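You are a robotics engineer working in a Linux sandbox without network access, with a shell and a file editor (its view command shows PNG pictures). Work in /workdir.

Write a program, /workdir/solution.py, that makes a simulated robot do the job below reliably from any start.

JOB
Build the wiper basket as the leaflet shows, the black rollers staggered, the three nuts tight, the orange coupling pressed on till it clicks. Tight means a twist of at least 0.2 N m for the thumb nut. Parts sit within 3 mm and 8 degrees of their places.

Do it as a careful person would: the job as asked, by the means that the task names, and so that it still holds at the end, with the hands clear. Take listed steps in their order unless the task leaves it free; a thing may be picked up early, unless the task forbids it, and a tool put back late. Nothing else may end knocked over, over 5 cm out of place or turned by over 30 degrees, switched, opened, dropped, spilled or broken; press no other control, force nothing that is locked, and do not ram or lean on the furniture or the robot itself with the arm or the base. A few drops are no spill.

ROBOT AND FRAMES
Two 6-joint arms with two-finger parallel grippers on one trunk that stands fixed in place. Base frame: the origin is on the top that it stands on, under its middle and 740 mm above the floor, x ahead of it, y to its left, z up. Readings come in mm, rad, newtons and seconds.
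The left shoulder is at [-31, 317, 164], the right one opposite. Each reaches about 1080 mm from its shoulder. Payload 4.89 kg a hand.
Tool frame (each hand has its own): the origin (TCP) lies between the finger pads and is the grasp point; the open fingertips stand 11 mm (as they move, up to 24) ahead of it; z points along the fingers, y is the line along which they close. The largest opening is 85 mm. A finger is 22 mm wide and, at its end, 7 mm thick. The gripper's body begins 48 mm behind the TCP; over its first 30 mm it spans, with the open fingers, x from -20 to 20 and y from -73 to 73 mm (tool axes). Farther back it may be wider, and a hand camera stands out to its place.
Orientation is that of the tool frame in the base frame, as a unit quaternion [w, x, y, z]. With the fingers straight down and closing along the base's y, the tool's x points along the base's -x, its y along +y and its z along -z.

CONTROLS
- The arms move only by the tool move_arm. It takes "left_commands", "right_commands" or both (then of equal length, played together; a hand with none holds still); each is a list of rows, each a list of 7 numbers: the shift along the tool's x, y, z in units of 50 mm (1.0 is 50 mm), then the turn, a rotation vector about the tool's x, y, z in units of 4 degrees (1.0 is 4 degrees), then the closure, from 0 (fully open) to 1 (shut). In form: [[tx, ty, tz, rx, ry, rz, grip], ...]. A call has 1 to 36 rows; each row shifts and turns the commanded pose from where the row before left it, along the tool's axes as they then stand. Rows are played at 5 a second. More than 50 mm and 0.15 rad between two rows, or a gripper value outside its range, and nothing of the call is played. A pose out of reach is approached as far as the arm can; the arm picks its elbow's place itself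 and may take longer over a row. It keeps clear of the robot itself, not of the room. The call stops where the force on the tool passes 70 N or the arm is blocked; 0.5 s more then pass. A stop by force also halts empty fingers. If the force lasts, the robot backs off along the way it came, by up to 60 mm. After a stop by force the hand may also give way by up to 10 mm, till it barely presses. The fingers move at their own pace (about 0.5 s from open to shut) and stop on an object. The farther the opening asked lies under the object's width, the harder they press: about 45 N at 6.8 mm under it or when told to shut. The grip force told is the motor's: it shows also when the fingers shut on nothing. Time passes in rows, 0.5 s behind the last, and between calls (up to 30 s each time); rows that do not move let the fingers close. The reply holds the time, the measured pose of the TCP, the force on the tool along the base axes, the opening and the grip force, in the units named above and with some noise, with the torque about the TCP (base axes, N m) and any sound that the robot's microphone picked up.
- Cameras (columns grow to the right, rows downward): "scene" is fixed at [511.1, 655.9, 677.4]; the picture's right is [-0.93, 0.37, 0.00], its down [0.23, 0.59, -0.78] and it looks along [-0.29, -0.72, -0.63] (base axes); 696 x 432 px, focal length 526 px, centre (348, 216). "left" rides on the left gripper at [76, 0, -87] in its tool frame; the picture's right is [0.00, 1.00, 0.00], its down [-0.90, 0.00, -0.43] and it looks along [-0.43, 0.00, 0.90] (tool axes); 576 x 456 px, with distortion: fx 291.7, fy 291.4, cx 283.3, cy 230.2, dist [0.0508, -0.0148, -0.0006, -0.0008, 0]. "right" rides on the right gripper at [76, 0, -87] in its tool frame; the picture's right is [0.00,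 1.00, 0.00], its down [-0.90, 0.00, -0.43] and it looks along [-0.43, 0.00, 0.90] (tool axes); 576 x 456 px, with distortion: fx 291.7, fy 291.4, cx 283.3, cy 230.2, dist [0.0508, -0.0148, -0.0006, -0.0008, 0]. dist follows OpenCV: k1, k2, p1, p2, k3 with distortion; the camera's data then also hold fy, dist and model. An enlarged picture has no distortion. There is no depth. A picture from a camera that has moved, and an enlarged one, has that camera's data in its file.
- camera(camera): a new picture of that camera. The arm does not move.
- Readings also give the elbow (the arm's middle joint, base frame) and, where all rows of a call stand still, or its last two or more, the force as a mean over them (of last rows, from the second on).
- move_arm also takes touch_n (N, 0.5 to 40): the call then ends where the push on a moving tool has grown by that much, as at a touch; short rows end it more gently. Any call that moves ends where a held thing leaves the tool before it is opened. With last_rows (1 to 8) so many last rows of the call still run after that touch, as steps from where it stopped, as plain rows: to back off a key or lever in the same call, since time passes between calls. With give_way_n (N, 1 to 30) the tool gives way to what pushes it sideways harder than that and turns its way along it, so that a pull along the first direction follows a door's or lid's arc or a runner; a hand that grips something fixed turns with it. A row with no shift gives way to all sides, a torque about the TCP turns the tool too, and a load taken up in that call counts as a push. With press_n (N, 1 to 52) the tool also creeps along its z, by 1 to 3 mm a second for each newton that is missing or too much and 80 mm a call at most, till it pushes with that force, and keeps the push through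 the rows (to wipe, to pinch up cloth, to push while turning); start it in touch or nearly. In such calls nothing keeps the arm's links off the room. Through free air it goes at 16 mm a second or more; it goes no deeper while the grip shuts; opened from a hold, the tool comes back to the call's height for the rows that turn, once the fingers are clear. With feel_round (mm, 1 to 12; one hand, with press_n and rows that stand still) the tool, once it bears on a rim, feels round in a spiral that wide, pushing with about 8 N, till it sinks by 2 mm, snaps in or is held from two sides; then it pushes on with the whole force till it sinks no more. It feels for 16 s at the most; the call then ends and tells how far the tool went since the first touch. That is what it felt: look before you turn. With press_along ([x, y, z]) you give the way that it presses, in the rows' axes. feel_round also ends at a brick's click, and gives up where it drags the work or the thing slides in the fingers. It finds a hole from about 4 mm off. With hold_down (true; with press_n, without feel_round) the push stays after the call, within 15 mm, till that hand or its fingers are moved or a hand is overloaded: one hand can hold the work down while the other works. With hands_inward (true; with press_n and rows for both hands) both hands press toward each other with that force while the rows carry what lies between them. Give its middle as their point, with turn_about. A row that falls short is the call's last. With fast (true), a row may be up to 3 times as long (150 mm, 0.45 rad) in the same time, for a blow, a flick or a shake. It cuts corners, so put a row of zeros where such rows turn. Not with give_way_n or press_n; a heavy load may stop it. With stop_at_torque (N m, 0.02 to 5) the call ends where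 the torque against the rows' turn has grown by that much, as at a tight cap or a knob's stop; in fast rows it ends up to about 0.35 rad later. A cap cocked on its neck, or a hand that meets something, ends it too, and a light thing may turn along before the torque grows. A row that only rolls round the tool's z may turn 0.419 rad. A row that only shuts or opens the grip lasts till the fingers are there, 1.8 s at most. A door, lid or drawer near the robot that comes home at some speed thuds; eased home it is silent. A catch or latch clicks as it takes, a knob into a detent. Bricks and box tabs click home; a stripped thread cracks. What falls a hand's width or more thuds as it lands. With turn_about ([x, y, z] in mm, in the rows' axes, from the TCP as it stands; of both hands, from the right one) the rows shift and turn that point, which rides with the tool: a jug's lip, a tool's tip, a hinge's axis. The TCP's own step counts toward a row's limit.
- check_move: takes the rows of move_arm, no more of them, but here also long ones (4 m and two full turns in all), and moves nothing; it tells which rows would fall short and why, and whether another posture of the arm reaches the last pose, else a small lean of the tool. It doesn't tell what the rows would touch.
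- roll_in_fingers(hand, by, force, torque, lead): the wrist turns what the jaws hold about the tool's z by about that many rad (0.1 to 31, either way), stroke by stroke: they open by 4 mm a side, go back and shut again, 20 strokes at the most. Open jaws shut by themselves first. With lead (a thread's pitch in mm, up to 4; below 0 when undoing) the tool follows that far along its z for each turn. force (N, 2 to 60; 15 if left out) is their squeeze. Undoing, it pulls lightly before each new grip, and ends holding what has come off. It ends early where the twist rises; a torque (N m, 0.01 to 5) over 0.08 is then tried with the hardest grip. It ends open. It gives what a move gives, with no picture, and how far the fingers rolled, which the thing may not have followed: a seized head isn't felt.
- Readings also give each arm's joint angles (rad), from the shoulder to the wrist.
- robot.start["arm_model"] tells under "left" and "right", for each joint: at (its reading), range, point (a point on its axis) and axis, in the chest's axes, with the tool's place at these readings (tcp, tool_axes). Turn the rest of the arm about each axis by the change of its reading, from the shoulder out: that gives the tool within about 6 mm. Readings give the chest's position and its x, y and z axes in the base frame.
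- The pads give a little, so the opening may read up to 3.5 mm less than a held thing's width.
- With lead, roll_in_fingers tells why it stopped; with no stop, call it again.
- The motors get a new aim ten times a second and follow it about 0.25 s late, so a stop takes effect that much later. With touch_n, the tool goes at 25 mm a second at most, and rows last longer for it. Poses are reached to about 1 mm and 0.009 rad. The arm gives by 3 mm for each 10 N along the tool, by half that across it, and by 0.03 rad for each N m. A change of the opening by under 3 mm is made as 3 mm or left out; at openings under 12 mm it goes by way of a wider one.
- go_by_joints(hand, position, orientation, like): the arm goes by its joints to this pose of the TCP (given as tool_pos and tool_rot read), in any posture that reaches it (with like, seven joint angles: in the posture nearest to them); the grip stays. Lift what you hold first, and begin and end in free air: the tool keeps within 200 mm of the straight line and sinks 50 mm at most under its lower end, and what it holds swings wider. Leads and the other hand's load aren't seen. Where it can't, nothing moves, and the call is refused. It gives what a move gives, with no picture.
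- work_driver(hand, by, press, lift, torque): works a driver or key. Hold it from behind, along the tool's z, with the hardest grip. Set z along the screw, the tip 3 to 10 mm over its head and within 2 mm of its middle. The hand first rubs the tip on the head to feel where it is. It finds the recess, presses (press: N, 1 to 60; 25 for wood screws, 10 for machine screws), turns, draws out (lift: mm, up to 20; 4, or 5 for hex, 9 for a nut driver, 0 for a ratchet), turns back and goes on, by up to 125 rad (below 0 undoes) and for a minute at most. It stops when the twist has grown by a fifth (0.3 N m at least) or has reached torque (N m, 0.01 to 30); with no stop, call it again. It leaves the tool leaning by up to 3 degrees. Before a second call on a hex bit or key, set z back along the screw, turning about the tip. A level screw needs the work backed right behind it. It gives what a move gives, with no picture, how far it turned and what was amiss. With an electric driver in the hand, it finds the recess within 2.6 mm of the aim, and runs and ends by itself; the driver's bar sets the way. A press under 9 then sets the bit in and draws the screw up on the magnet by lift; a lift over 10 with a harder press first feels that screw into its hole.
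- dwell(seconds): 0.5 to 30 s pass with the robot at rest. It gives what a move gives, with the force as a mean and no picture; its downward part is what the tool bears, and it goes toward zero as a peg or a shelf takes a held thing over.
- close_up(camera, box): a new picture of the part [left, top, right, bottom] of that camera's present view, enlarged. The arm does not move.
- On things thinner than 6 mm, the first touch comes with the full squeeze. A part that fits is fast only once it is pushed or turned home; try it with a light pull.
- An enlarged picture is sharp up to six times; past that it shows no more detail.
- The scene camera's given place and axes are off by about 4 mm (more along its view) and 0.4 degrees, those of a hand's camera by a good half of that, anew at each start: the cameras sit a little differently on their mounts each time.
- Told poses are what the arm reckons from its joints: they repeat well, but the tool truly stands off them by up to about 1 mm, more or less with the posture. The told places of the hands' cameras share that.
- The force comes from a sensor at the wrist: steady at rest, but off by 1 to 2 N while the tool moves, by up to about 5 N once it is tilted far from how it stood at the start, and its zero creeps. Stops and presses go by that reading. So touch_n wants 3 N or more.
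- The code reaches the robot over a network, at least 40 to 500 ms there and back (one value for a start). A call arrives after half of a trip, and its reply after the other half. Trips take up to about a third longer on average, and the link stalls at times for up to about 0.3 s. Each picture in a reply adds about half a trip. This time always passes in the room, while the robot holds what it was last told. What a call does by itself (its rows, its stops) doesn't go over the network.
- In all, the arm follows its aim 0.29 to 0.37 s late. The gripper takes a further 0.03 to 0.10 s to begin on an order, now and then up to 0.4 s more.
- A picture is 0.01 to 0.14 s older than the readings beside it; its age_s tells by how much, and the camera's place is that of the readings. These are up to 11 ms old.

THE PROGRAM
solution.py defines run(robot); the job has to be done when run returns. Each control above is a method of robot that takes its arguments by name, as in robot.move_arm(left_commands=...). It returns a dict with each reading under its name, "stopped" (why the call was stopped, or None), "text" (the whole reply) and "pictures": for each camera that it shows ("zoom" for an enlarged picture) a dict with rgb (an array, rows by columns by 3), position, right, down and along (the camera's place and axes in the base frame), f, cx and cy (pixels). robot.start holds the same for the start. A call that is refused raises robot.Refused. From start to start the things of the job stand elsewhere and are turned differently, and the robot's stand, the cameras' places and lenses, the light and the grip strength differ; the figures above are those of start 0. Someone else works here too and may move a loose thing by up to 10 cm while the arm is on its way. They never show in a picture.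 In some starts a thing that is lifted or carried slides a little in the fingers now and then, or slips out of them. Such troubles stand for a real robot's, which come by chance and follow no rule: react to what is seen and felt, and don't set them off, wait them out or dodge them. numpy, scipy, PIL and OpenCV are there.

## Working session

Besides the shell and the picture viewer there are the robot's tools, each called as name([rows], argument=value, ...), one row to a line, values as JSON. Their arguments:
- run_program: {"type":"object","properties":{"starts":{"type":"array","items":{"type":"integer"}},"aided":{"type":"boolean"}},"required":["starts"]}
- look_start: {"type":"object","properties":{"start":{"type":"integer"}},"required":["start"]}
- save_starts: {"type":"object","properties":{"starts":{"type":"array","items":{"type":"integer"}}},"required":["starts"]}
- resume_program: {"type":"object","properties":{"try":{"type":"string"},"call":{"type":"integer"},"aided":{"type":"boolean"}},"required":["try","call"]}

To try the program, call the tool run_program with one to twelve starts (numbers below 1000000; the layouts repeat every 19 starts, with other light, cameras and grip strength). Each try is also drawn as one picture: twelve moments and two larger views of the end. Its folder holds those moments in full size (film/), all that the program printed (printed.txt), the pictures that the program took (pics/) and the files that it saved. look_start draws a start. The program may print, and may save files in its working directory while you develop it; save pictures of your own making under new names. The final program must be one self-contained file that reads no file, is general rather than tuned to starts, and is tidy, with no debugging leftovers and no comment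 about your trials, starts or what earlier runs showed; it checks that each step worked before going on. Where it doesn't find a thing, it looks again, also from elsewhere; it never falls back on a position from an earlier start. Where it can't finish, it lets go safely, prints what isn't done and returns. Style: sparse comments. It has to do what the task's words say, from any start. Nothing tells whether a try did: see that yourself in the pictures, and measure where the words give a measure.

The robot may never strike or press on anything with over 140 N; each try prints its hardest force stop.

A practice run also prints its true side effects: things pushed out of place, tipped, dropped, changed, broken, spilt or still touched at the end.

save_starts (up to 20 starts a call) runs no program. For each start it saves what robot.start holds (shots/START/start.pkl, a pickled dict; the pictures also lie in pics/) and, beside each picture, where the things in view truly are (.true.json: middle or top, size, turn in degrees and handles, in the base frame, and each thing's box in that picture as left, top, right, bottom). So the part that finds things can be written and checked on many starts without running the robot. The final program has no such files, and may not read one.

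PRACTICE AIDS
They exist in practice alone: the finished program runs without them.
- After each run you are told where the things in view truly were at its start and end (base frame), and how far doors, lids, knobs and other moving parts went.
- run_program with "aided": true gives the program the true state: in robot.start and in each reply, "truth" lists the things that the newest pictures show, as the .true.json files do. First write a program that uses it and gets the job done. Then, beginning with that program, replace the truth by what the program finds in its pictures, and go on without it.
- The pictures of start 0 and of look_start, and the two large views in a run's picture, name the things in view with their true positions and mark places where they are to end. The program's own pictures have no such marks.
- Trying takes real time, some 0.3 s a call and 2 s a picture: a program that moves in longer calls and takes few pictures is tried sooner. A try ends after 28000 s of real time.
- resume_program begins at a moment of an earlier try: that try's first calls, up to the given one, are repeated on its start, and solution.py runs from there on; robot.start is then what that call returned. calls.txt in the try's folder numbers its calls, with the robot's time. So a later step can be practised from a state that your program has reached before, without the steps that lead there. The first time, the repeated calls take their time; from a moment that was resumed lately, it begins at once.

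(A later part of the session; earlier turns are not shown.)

```bash
cd /workdir; ls -d runs/043* ; cat src/6_job.py
```

```text
runs/043_start0
runs/043_start1
runs/043_start10
runs/043_start11
runs/043_start2
runs/043_start3
runs/043_start5
runs/043_start50
runs/043_start53
runs/043_start7
runs/043_start8
runs/043_start9


# ---------------------------------------------------------------- the job

# How a standing part is taken: its width there, the height of the grip's middle, how far the fingertips
# reach past that, and the height that they have to stay above.
GRIP = {'long roller': (26, 35, 10, 0), 'short roller': (26, 16, 9, 0), 'nut': (26.5, 10.5, 6, 0),
        'coupling': (25, 14, 8, 0), 'plate': (22, 19, 9, PLATE_TOP)}
YAWS = np.arange(-180, 180, 10) * DEG
TILTS = np.array([0, -12, 12, -22, 22, -30, 30, -38, 38]) * DEG
TURNING_TILTS = np.arange(-60, 69, 8) * DEG
# Turns of the jaws away from square to a lying part, for where there is no room for a proper grip.
SKEWS = np.array([85, 20, -20, 70, -70]) * DEG
# The tool's tilts, in degrees, at which the camera guides a part well enough to its place.
FITTING_TILTS = {'long roller': (-62, 56), 'short roller': (-62, 56), 'nut': (-4, 4), 'coupling': (-42, 16),
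                 'plate': (-42, 16)}
CLEAR = 16
SWING = 42 * DEG
NUT_OPEN = 34
NUT_START = STUD_TOP - 3.5
NUT_SEAT = SHOULDER + PLATE_TOP
NUT_GRIP = tip_reach(26) + 5
TIGHT = 0.31
HUB_TOP = SHOULDER + 28
STUB_TOP = SHOULDER + 40
COUPLING_REST = HUB_TOP + 4.5
TRIES = 8


def rod_place(rod, height):
    return ROD_CIRCLE * heading(TRIAD[rod]) + height * UP


def poses_at(place, yaws):
    return np.array([[*place, yaw, 0] for yaw in yaws])


def span(thing, yaw):
    """The part's width between jaws at this yaw."""
    closing, axis = heading(yaw + PI / 2), thing.axes[:, 2]
    return GRIP[thing.kind][0] * norm(np.cross(closing, axis)) + HEIGHT[thing.kind] * abs(closing @ axis)


def askew(thing, closing=(0, 1, 0)):
    """Whether the part's axis is not square to the line along which the jaws close."""
    return abs(thing.axes[:, 2] @ closing) > 0.2


def grasp_poses(thing, yaws, tilts):
    _, height, bite, floor = GRIP[thing.kind]
    poses = np.c_[np.zeros((len(yaws), 3)), yaws, tilts]
    x, y, z = np.moveaxis(tool_axes(poses), -1, 0)
    if askew(thing, y[0]):
        height = HEIGHT[thing.kind] / 2

    def least_height(up):
        return 2.5 + bite * np.maximum(-z @ up, 0) + 11 * np.abs(x @ up)

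    middles = thing.at(np.maximum(height, floor + least_height(thing.axes[:, 2]))[:, None])
    middles[:, 2] = np.maximum(middles[:, 2], least_height(UP))
    poses[:, :3] = middles - (tip_reach(span(thing, yaws[0])) - bite) * z
    return poses


def carrying(held, place, yaws, lean=0.0):
    """Tool poses that hold the part upright, or at this lean, with its underside's middle at the place."""
    yaws = np.asarray(yaws, float)
    poses = np.zeros(yaws.shape + (5,))
    poses[..., 3], poses[..., 4] = yaws, wrap(np.arctan2(-held.axes[0, 2], -held.axes[2, 2]) + lean)
    poses[..., :3] = place - tool_axes(poses) @ held.origin
    return poses


def putting(held, spot, lift, yaws, lean):
    return carrying(held, spot + (rest_height(held.kind, lean) + lift) * UP, yaws, lean)


def least_lean(held):
    """The lean nearest to upright, in quarter turns, at which the hand can put the part on the bench."""
    for lean in (PI / 2, -PI / 2) if askew(held) else (0, PI / 2, -PI / 2):
        pose = putting(held, np.zeros(3), 3, 0, lean)
        tool = hand_spheres(GRIP[held.kind][0] + CLEAR)
        if abs(pose[4]) < 70 * DEG and (pose[2] + tool[:, :3] @ tool_axes(pose)[2] - tool[:, 3]).min() > 1.5:
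            return lean
    return PI


def rights_to(lean):
    """A test for grips that let the hand bring a part to this lean or nearer to upright."""
    return lambda hand, held: abs(least_lean(held)) <= lean + 0.1


class Job:
    def __init__(self, robot):
        self.robot = robot
        self.room = Room()
        self.hands = [Hand(robot, name, self.room) for name in SIDE]
        self.basket = None
        self.underway = None
        self.missed = []
        self.lost = True
        self.tries = self.jams = 0
        self.todo = []
        for layer in range(3):
            for rod in range(3):
                kind = 'short roller' if rod == layer else 'long roller'
                self.todo.append((f'{kind} on rod {rod + 1} in layer {layer + 1}', Job.fit_roller, kind, rod))
        self.todo.append(('top plate on the rods', Job.fit_plate))
        for rod in range(3):
            self.todo += [(f'nut on rod {rod + 1}', Job.fit_nut, rod),
                          (f'nut on rod {rod + 1} tight', Job.screw_down, rod)]
        self.todo += [('coupling on the hub', Job.fit_coupling), ('coupling pressed home', Job.press_coupling)]

    def work(self):
        """Takes the steps in their order; after trouble it looks for all things anew and takes the step again."""
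        while self.todo and self.tries < TRIES:
            name, step, *arguments = self.todo[0]
            checkpoint(self)  #dev
            try:
                if self.lost:
                    self.locate()
                else:
                    step(self, *arguments)
            except (Trouble, self.robot.Refused) as trouble:
                print(f'Trouble with "{name}": {trouble}.')
                note('TROUBLE', name, trouble)
                self.tries += 1
                self.jams += isinstance(trouble, Stuck)
                self.lost = not isinstance(trouble, Stuck)

    def step_done(self):
        del self.todo[0]
        self.underway = None
        self.tries = self.jams = 0
        for hand in self.hands:
            hand.dead_ends.clear()

    def finish(self):
        """Puts down what is still held and takes the hands away."""
        for hand in self.hands:
            with suppress(Trouble, self.robot.Refused):
                if hand.held:
                    self.set_aside(hand, rights_to(PI))
        for hand in self.hands:
            with suppress(Trouble, self.robot.Refused):
                hand.rise()
                hand.park()

    def holder(self):
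        return next((hand for hand in self.hands if hand.held), None)

    # ------------------------------------------------------------ looking

    def locate(self):
        room = self.room
        for hand in self.hands:
            hand.rise()
        if self.basket is None:
            self.prepare()
        else:
            self.seek_basket()
            used = ['frame'] + [kind for kind, _ in self.basket.fitted] + [h.held.kind for h in self.hands if h.held]
            wanted = {kind: count - used.count(kind) for kind, count in KIT.items()}
            room.things = find_things(self.survey(), wanted, [self.basket], fallen=True) if any(wanted.values()) else []
        note('things', *[f'{t.kind[:4]} {t.middle()[0]:.0f},{t.middle()[1]:.0f}{"" if t.upright() else " LYING"} {t.score:.2f};' for t in room.things])
        self.lost = False

    def survey(self):
        """Views of the whole bench, from other places at each try."""
        for hand in sorted(self.hands, key=lambda hand: -abs(hand.pose[1])):
            hand.park()
        views = [View(self.robot.camera(camera='scene')['pictures']['scene'], blockers=self.room.blockers())]
        ahead, swerve = [(0, 0), (0, 0), (60, 0.4), (25, -0.4)][self.tries % 4]
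        for hand in self.hands:
            s = hand.side
            hand.shape(0 if hand.held else FULL_GAP)
            for pose in ([175 + ahead, 110 * s, 340, (swerve - PI / 2) * s, 5 * DEG],
                         [150 + ahead, -20 * s, 340, (swerve + PI / 2) * s, -25 * DEG]):
                if hand.reach(pose):
                    views.append(hand.look())
            hand.park()
        return views

    def prepare(self):
        room = self.room
        room.basket = None
        views = self.survey()
        room.leaflet = find_leaflet(views)
        things = find_things(views, KIT, [])
        frames = [thing for thing in things if thing.kind == 'frame']
        if room.leaflet is None or not frames:
            raise Trouble('the leaflet or the frame is not to be seen')
        room.things = [thing for thing in things if thing.kind != 'frame']
        room.basket = basket = Basket(frames[0].origin)
        for hand in sorted(self.hands, key=lambda hand: -hand.side * self.side_of('nut')):
            self.calibrate(hand, basket)
        front = room.leaflet[2] + PI
        basket.axes = turn((front + wrap(basket.spin() - front, 2 * PI / 3)) * UP)
        self.basket = basket
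        self.tries = 0

    def side_of(self, kind):
        return np.sign(sum(thing.origin[1] for thing in self.room.things if thing.kind == kind))

    def viewpoints(self, hand, height):
        """Safe poses from which the hand looks down on the frame, in the order of the wrist's roll."""
        for shift in (0, 30, 60, 100):
            place = self.room.basket.origin * [1, 1, 0] + shift * np.array([0.8, 0.6 * hand.side, 0.5]) + height * UP
            poses = poses_at(place, YAWS)
            poses = poses[self.room.slack(hand, poses, load=hand.load()) > SPARE]
            if len(poses) >= 18:
                break
        if not len(poses):
            raise Trouble(f'the {hand.name} hand cannot look at the frame')
        return poses[np.argsort(Posture(hand.side, poses).roll)]

    def calibrate(self, hand, basket):
        """Finds how the camera truly sits on the hand, from views of the frame at several turns of the wrist."""
        self.room.other(hand).park()
        poses, sightings = self.viewpoints(hand, 185), []
        for pose in poses[np.round(np.linspace(0.08, 0.92, 4) * (len(poses) - 1)).astype(int)]:
            hand.travel(pose)
            view = hand.look(basket.bounds(6))
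            basket.level()
            measure(basket, view, spin=not sightings)
            refine(basket, view, ALL_WAYS, reach=2.0)
            fit = refine(basket, view, ALL_WAYS)
            note('cal', fit, pic=(view, basket))
            if fit > 0.6:
                sightings.append((view, basket.pairs))
        if len(sightings) < 3:
            raise Trouble('the frame is not where it was seen')
        basket.level()

        def misfits(x):
            for view, _ in sightings:
                view.remount(x[:6])
            origin, axes = nudged(basket, np.r_[x[6:8], 0, 0, 0, x[8]])
            return 0.2 * np.concatenate([misfit(origin, axes, view, *pairs) for view, pairs in sightings])

        x = least_squares(misfits, [3, 3, 3, 0.004, 0.004, 0.004, 5, 5, 0.05], 3)
        note('mount', hand.name, len(sightings), x[:3], np.std(misfits(x)))
        if np.std(misfits(x)) > 0.6:
            raise Trouble('the views of the frame do not agree')
        hand.mount = x[:6]
        basket.origin, basket.axes = nudged(basket, np.r_[x[6:8], 0, 0, 0, x[8]])

    def find_basket(self, hand):
        if not measure_basket(self.basket, hand.look(self.basket.bounds(5)), 12):
            raise Trouble('the frame is not where it was')

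    def has_arrived(self, view, reach=12):
        """Whether the view shows the part that is underway in its place; if so, the step is done."""
        basket, (kind, place) = self.basket, self.underway
        for lift in (0, -4.5, 3, 6) if kind == 'coupling' else (0,):
            part = kind, place + lift * UP
            trial = basket.plus(part)
            found = measure_basket(trial, view, reach)
            note(' shown', found and share_shown(trial, view, *part))
            if found and share_shown(trial, view, *part) > 0.62:
                basket.origin, basket.axes, basket.fitted = trial.origin, trial.axes, trial.fitted
                self.step_done()
                return True
        return False

    def confirm(self, hand):
        if not self.has_arrived(hand.look(self.basket.bounds(5))):
            raise Trouble('the part is not to be seen in its place')

    def confirm_seat(self, hand, place):
        """Sees that the last part has come down to this place."""
        seated = self.basket.plus()
        seated.fitted[-1] = seated.fitted[-1][0], place
        view = hand.look(seated.bounds(5))
        found = measure_basket(seated, view, 12)
        note(' seated', share_shown(seated, view, *seated.fitted[-1]))
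        if not found or share_shown(seated, view, *seated.fitted[-1]) < 0.6:
            raise Trouble('the part is not to be seen down on its seat')
        self.basket.fitted = seated.fitted
        self.step_done()

    def seek_basket(self):
        """Finds the basket anew from above, and whether a part that has left the hand came to its place."""
        basket = self.basket
        hand = min(self.hands, key=lambda hand: (hand.held is not None, norm(hand.position - basket.origin)))
        self.room.other(hand).park()
        hand.shape(FULL_GAP)
        found = False
        for height, reach, share in ((270, 115, 0.5), (230, 12, 0.25), (230, 12, 0.75)):
            poses = self.viewpoints(hand, height)
            hand.travel(poses[int((share + 0.13 * self.tries) % 1 * len(poses))])
            view = hand.look(basket.bounds(reach))
            doubt = self.underway and not self.holder()
            if doubt and self.has_arrived(view, reach):
                return
            found |= measure_basket(basket, view, reach)
            if found and not doubt:
                return
        if not found:
            raise Trouble('the frame is not to be found')
        self.underway = None

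    def find_held(self, hand):
        """Measures how the part sits between the fingers."""
        x, y, z = hand.axes.T
        ways = [np.r_[3 * x, 0, 0, 0], np.r_[3 * z, 0, 0, 0], np.r_[y, 0, 0, 0], np.r_[0, 0, 0, 0.05 * y]]
        if hand.held.kind == 'plate':
            axis = hand.carried().axes[:, 2]
            ways += [np.r_[0, 0, 0, 0.05 * axis], np.r_[0, 0, 0, 0.01 * np.cross(y, axis)]]
        view = hand.look(hand.carried().bounds(8))
        view.load = None
        tried = []
        for reach, lean in ((0, 0), (10, 0), (10, 0.15), (10, -0.15), (10, 0.3), (10, -0.3)):
            held = hand.carried()
            held.origin, held.axes = nudged(held, np.r_[0, 0, 0, lean * y])
            search(held, view, grid(-reach, reach + 0.1, -reach, reach + 0.1, 1.0).reshape(-1, 3) @ [x, z, y])
            tried.append((refine(held, view, np.array(ways), reach=1.5), held))
            # The coupling's two close rims can be mistaken for each other.
            if tried[-1][0] > (0.9 if held.kind == 'coupling' else 0.7):
                break
        fit, held = max(tried, key=lambda entry: entry[0])
        note(' held', fit, len(tried), (held.middle() - hand.carried().middle()) @ hand.axes, (held.axes[:, 2] - hand.carried().axes[:, 2]) @ hand.axes / DEG, pic=(view, held))
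        if fit > 0.45:
            hand.held = held.within(hand.position, hand.axes)
        return fit > 0.45

    # ------------------------------------------------------------ picking

    def grips(self, hand, thing, yaws, tilts):
        """For each way of taking the thing: the grasp, the pose that points the fingers at it, and the slack."""
< truncated lines 343-468 >
...            self.pick(*self.choose(kind, suits))
                continue
            if suits(hand, hand.held, 0):
                self.underway = kind, place
                self.room.other(hand).park()
                i = hand.travel_to_best(*options(hand, hand.held))
                note('ready', hand.pose[3:] / DEG)
                if self.find_held(hand):
                    self.find_basket(hand)
                    if options(hand, hand.held)[1][i] > -1 and suits(hand, hand.held, -1):
                        return hand
                    continue
            self.set_aside(hand, suits)
        raise Trouble(f'the {kind} cannot be brought to its place')

    def holding(self, hand, place, yaws=None):
        """Tool poses that hold the part at a place of the basket; after repeated jams, a little beside it."""
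        beside = 0.9 * heading(2.4 * self.jams) * (self.jams > 1)
        place = self.basket.placed(hand.held.kind, place + beside).origin
        return carrying(hand.held, place, hand.aimed()[3] if yaws is None else yaws)

    def on_rod(self, held, rod, height, yaws):
        return carrying(held, self.basket.placed(held.kind, rod_place(rod, height)).origin, yaws)

    # ------------------------------------------------------------ rollers

    def roller_depths(self, hand, held, rod, seat, yaws):
        """For each yaw, how far down the rod the hand can take the roller, and the slack above the rod."""
        heights = np.linspace(STUD_TOP + 18, seat + 1, 20)
        paths = np.array([self.on_rod(held, rod, z, yaws) for z in heights])
        slack = np.minimum.accumulate(np.minimum(*(self.room.slack(hand, paths, gap) for gap in (26, 38))))
        return heights[np.maximum((slack > 1).sum(0) - 1, 0)], slack[0]

    def fit_roller(self, kind, rod):
        seat = RING_TOP + sum(HEIGHT[below] for below, place in self.basket.fitted
                              if norm(place - rod_place(rod, place[2])) < 1)

        def options(hand, held):
            lows, slack = self.roller_depths(hand, held, rod, seat, YAWS)
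            return self.on_rod(held, rod, STUD_TOP + 18, YAWS), np.where(lows < seat + 66, slack, -9), lows

        hand = self.fetch(kind, rod_place(rod, seat), options)
        low = self.roller_depths(hand, hand.held, rod, seat, [hand.aimed()[3]])[0][0]
        top, entry, down = (self.holding(hand, rod_place(rod, z)) for z in (STUD_TOP + 18, STUD_TOP + 5, low))
        with hand.dip([top], 38):
            hand.line_up(entry)
            note(' entry', hand.pose[:3] - entry[:3], hand.force, 'fall', low - seat)
            hand.follow([down], pace=5, touch_n=12)
            note(' down', hand.pose[:3] - down[:3], hand.force)
            if hand.pose[2] > down[2] + 12:
                raise Stuck('it does not go down the rod')
            hand.held = None
        self.confirm(hand)

    # ------------------------------------------------------------ plate

    def plate_yaws(self, held):
        """The three yaws at which the held plate's holes match the rods."""
        hole = tool_axes(carrying(held, np.zeros(3), 0.0)) @ held.axes[:, 0]
        return self.basket.spin() - np.arctan2(hole[1], hole[0]) + TRIAD

    def fit_plate(self):
        basket, room = self.basket, self.room

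        def options(hand, held):
            yaws = self.plate_yaws(held)
            looks, above, down = (carrying(held, basket.at(z), yaws) for z in (STUD_TOP + 25, STUD_TOP + 25, SHOULDER))
            looks[:, :3] -= 75 * heading(yaws)
            slack = room.slack(hand, [looks, above], 22, held.spheres()).min(0)
            return looks, np.minimum(slack, room.slack(hand, down, 22 + CLEAR)), 0

        hand = self.fetch('plate', SHOULDER * UP, options)
        yaw = hand.pose[3] + wrap(self.plate_yaws(hand.held)[0] - hand.pose[3], 2 * PI / 3)
        top, entry, down = (self.holding(hand, z * UP, yaw) for z in (STUD_TOP + 25, STUD_TOP + 4, SHOULDER - 3))
        hand.go([top])
        with hand.dip([top], 22 + CLEAR):
            hand.line_up(entry)
            note(' entry', hand.pose[:3] - entry[:3], hand.force)
            hand.follow([down], pace=1.6, touch_n=7)
            note(' down', hand.pose[:3] - down[:3], hand.force, hand.torque)
            if hand.pose[2] > down[2] + 5.5:
                raise Stuck('it does not go over the studs')
            hand.held = None
        self.confirm(hand)

    # ------------------------------------------------------------ nuts

    def sweeps(self, hand, rod):
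        """The two sets of poses through which the hand can turn this rod's nut past the hub, and their slack."""
        place = self.basket.placed('nut', rod_place(rod, NUT_SEAT + NUT_GRIP)).origin
        yaws = self.basket.spin() + TRIAD[rod] + np.linspace(SWING, -SWING, 5)
        sweeps = np.array([poses_at(place, yaws), poses_at(place, yaws + PI)])
        slack = self.room.slack(hand, [sweeps, backed_off(sweeps, 40)], NUT_OPEN, skip=self.basket).min((0, 2))
        steady = [np.abs(np.diff(Posture(hand.side, sweep).roll)).max() < 1 for sweep in sweeps]
        return sweeps, np.where(steady, slack, -9)

    def nearest_sweep(self, hand, rod):
        return min(self.sweeps(hand, rod)[0], key=lambda sweep: abs(wrap(sweep[0, 3] - hand.pose[3])))

    def pressed_turn(self, hand, sweep):
        """Turns the nut under a light push, so that it takes the thread."""
        start, end = sweep[[0, -1], 3]
        hand.twist([(start, 1, 0)] * 3 + [(end, 7 * DEG, 0)] + [(end, 1, 0)] * 2, press_n=5)

    def fit_nut(self, rod):
        def options(hand, held):
            sweeps, slack = self.sweeps(hand, rod)
            return self.on_rod(held, rod, STUD_TOP + 22, sweeps[:, 0, 3]), slack, 0

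        hand = self.fetch('nut', rod_place(rod, NUT_START), options)
        sweep = self.nearest_sweep(hand, rod)
        top, entry, down = (self.holding(hand, rod_place(rod, STUD_TOP + z)) for z in (22, 3, -8))
        with hand.dip([top], NUT_OPEN):
            hand.line_up(entry)
            note(' entry', hand.pose[:3] - entry[:3], hand.force, hand.held.origin)
            hand.follow([down], pace=1, touch_n=4)
            note(' touch', hand.pose[:3] - down[:3], hand.force, hand.torque)
            if hand.pose[2] > down[2] + 5.2:
                hand.press_down(10)
                note(' pressed', hand.pose[:3] - down[:3], hand.force, hand.torque)
            if hand.pose[2] > down[2] + 6:
                raise Stuck('it does not sink onto the stud')
            self.pressed_turn(hand, sweep)
            note(' turned', hand.position - down[:3], hand.force)
            hand.held = None
        self.confirm(hand)

    def braces(self, hand, rod, sweep):
        """Ways to hold the frame, clear of the other hand's sweep: the poses, their slack and the opening.

        The hand grips another rod's rollers from the side or, where that has more room, presses on the ring.
        """
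        basket = self.basket

        def poses_toward(places, azimuths, asides, tilts):
            return np.array([[*basket.placed('frame', place).origin, basket.spin() + azimuth + aside * DEG, tilt * DEG]
                             for place, azimuth in zip(places, azimuths) for aside in asides for tilt in tilts])

        others = [other for other in range(3) if other != rod] * 2
        grips = backed_off(poses_toward(map(rod_place, others, (60, 60, 100, 100)), TRIAD[others],
                                        range(-64, 65, 8), (42, 54, 66, 78)), 8)
        pins = poses_toward(41 * heading(TRIAD + PI / 3) + (RING_TOP + 12) * UP, TRIAD + PI / 3,
                            range(-45, 46, 9), (35, 45, 55))
        pins[:, :3] -= tool_axes(pins) @ [11, 0, tip_reach(0)]
        beside = [*sweep, *backed_off(sweep[::2], 40)]
        ways = []
        for poses, gap in ((grips, 26 + CLEAR), (pins, 0)):
            paths = np.linspace(poses, backed_off(poses, 55), 3)
            ways.append((poses, self.room.slack(hand, paths, gap, beside=beside).min(0), gap))
        return max(ways, key=lambda way: way[1].max())

    def plan_turning(self, rod):
        """The hand that turns the nut and its sweep, such that they leave room for the other hand."""
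        plans = [(min(slack, self.braces(self.room.other(hand), rod, sweep)[1].max(), 4), -hand.pose[2], hand, sweep)
                 for hand in self.hands for sweep, slack in zip(*self.sweeps(hand, rod)) if slack > 0]
        note('plans', *[plan[0] for plan in plans])
        plans = sorted((plan for plan in plans if plan[0] > 0), key=lambda plan: plan[:2], reverse=True)
        if not plans:
            raise Trouble('there is no room for both hands at the basket')
        return plans[self.tries // 2 % len(plans)][2:]

    def screw_down(self, rod):
        """One hand holds the frame, which would else turn along, while the other screws the nut tight."""
        hand, sweep = self.plan_turning(rod)
        helper = self.room.other(hand)
        helper.park()
        hand.shape(NUT_OPEN)
        hand.travel(backed_off(sweep[0], 40))
        self.find_basket(hand)
        poses, slack, opening = self.braces(helper, rod, sweep)
        helper.shape(opening)
        i = helper.travel_to_best(backed_off(poses, 55), slack, 20 * poses[:, 4])
        note('pin', helper.name, poses[i, :3], poses[i, 3:] / DEG, slack[i], opening)
        with helper.dip([poses[i], backed_off(poses[i], 55)], opening):
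            helper.line_up(backed_off(poses[i], 40))
            helper.approach(poses[i])
            if opening:
                helper.grip(26, 26)
            else:
                helper.hold_down(20)
            self.find_basket(hand)
            sweep = self.nearest_sweep(hand, rod)
            with hand.dip([backed_off(sweep[0], 40)], NUT_OPEN):
                hand.line_up(backed_off(sweep[0], 25))
                hand.approach(sweep[0])
                self.run_down(hand, sweep)
                self.tighten(hand, sweep)
        helper.park()
        self.confirm_seat(hand, rod_place(rod, NUT_SEAT))

    def run_down(self, hand, sweep):
        """Turns the nut stroke by stroke, at first three to a call, till the twist rises."""
        start, end = sweep[[0, -1], 3]
        regrip = [(start, 0.4, NUT_OPEN), (start, 1, NUT_OPEN), (start, 1, 0)]
        if self.tries:
            self.pressed_turn(hand, sweep)
            hand.set_gap(NUT_OPEN)
            hand.line_up(sweep[-1])
        for more in ([] if self.tries else [2] * 7) + [0] * 40:
            stroke = [(end, 0.4 if more else 0.2, 0), (end, 1, 0), (end, 1, NUT_OPEN)]
            hand.twist(regrip)
            stopped = hand.twist(stroke + (regrip + stroke) * more, stop_at_torque=0.15)
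            note('  run', hand.position - sweep[0, :3], hand.force, hand.torque[2] * 100, hand.gap, (hand.pose[3] - start) / DEG, hand.reply[self.room.other(hand).name + '_contact_force'][2])
            if stopped:
                return hand.set_gap(NUT_OPEN)
        raise Stuck('the nut does not come down')

    def tighten(self, hand, sweep):
        """Turns on in small steps, with the twist read at rest."""
        start, end = sweep[[0, -1], 3]
        for _ in range(5):
            hand.twist([(start, 0.4, NUT_OPEN), (start, 1, NUT_OPEN)])
            zero, twists = hand.torque[2], []
            hand.twist([(start, 1, 0)] * 2)
            for yaw in np.linspace(start, end, 22)[1:]:
                hand.twist([(yaw, 2 * DEG, 0)] + [(yaw, 1, 0)] * 2)
                twists.append(hand.torque[2] - zero)
                if twists[-1] > TIGHT:
                    break
            note(' twists', np.array(twists) * 100, hand.force, hand.gap)
            hand.set_gap(NUT_OPEN)
            if max(twists) > TIGHT - 0.03:
                return
        raise Stuck('the nut does not get tight')

    # ------------------------------------------------------------ coupling

    def fit_coupling(self):
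        def options(hand, held):
            above, down = (carrying(held, self.basket.at(z), YAWS) for z in (STUB_TOP + 20, HUB_TOP))
            return above, self.room.slack(hand, [above, down], 25 + CLEAR).min(0), 0

        hand = self.fetch('coupling', COUPLING_REST * UP, options)
        # The plate has play on the studs, so the stub's place is taken from the plate's own edges.
        refine(self.basket, hand.look(self.basket.bounds(5)), SLIDE, lambda kind, place: kind == 'plate')
        top, entry, down = (self.holding(hand, z * UP) for z in (STUB_TOP + 20, STUB_TOP + 4, HUB_TOP - 2))
        with hand.dip([top], 25 + CLEAR):
            hand.line_up(entry)
            note(' entry', hand.pose[:3] - entry[:3], hand.force)
            hand.follow([down], pace=0.7, touch_n=10)
            note(' down', hand.pose[:3] - down[:3], hand.force)
            if hand.pose[2] > down[2] + 8.3:
                hand.press_down(13, feel_round=3)
                note(' felt', hand.pose[:3] - down[:3], hand.force)
            if hand.pose[2] > down[2] + 9.6:
                raise Stuck('it does not sink onto the stub')
            hand.held = None
        self.confirm(hand)

    def press_coupling(self):
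        """Pushes on the coupling's top with shut fingers, harder step by step, till it clicks."""
        def pushing(yaws):
            return poses_at(self.basket.at(HUB_TOP + HEIGHT['coupling'] + tip_reach(0)), yaws)

        def slack(hand):
            return self.room.slack(hand, [poses, backed_off(poses, 30)], 0, skip=self.basket).min(0)

        poses = pushing(YAWS)
        hand = max(self.hands, key=lambda hand: (slack(hand).max() > SPARE, -norm(hand.position - poses[0, :3])))
        self.room.other(hand).park()
        hand.travel_to_best(backed_off(poses, 30), slack(hand))
        self.find_basket(hand)
        hand.set_gap(0)
        home, clicked = pushing([hand.aimed()[3]])[0], False
        with hand.dip([backed_off(home, 30)], 0):
            hand.line_up(backed_off(home, 14))
            zero = hand.force[2]
            hand.follow([backed_off(home, -3)], pace=1, touch_n=4)
            note(' touch', hand.position - home[:3], hand.force)
            push = hand.aimed()
            while not clicked and hand.force[2] - zero < 40 and push[2] > home[2] - 20:
                push = backed_off(push, -2)
                hand.read(self.robot.move_arm(**{hand.name + '_commands': [hand.row((0, 0, z)) for z in (1, 1, 0, 0)]}))
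                clicked = 'heard' in hand.reply
                note(' push', hand.position - home[:3], hand.force)
            hand.rebase()
            if hand.pose[2] > home[2] + 1:
                raise Stuck('it does not click home')
        hand.set_gap(FULL_GAP)
        self.confirm_seat(hand, HUB_TOP * UP)


def run(robot):
    job = Job(robot)
    job.work()
    job.finish()
    if job.todo:
        print('Not done: ' + '; '.join(name for name, *_ in job.todo) + '.')
    else:
        print('The wiper basket is built.')
```

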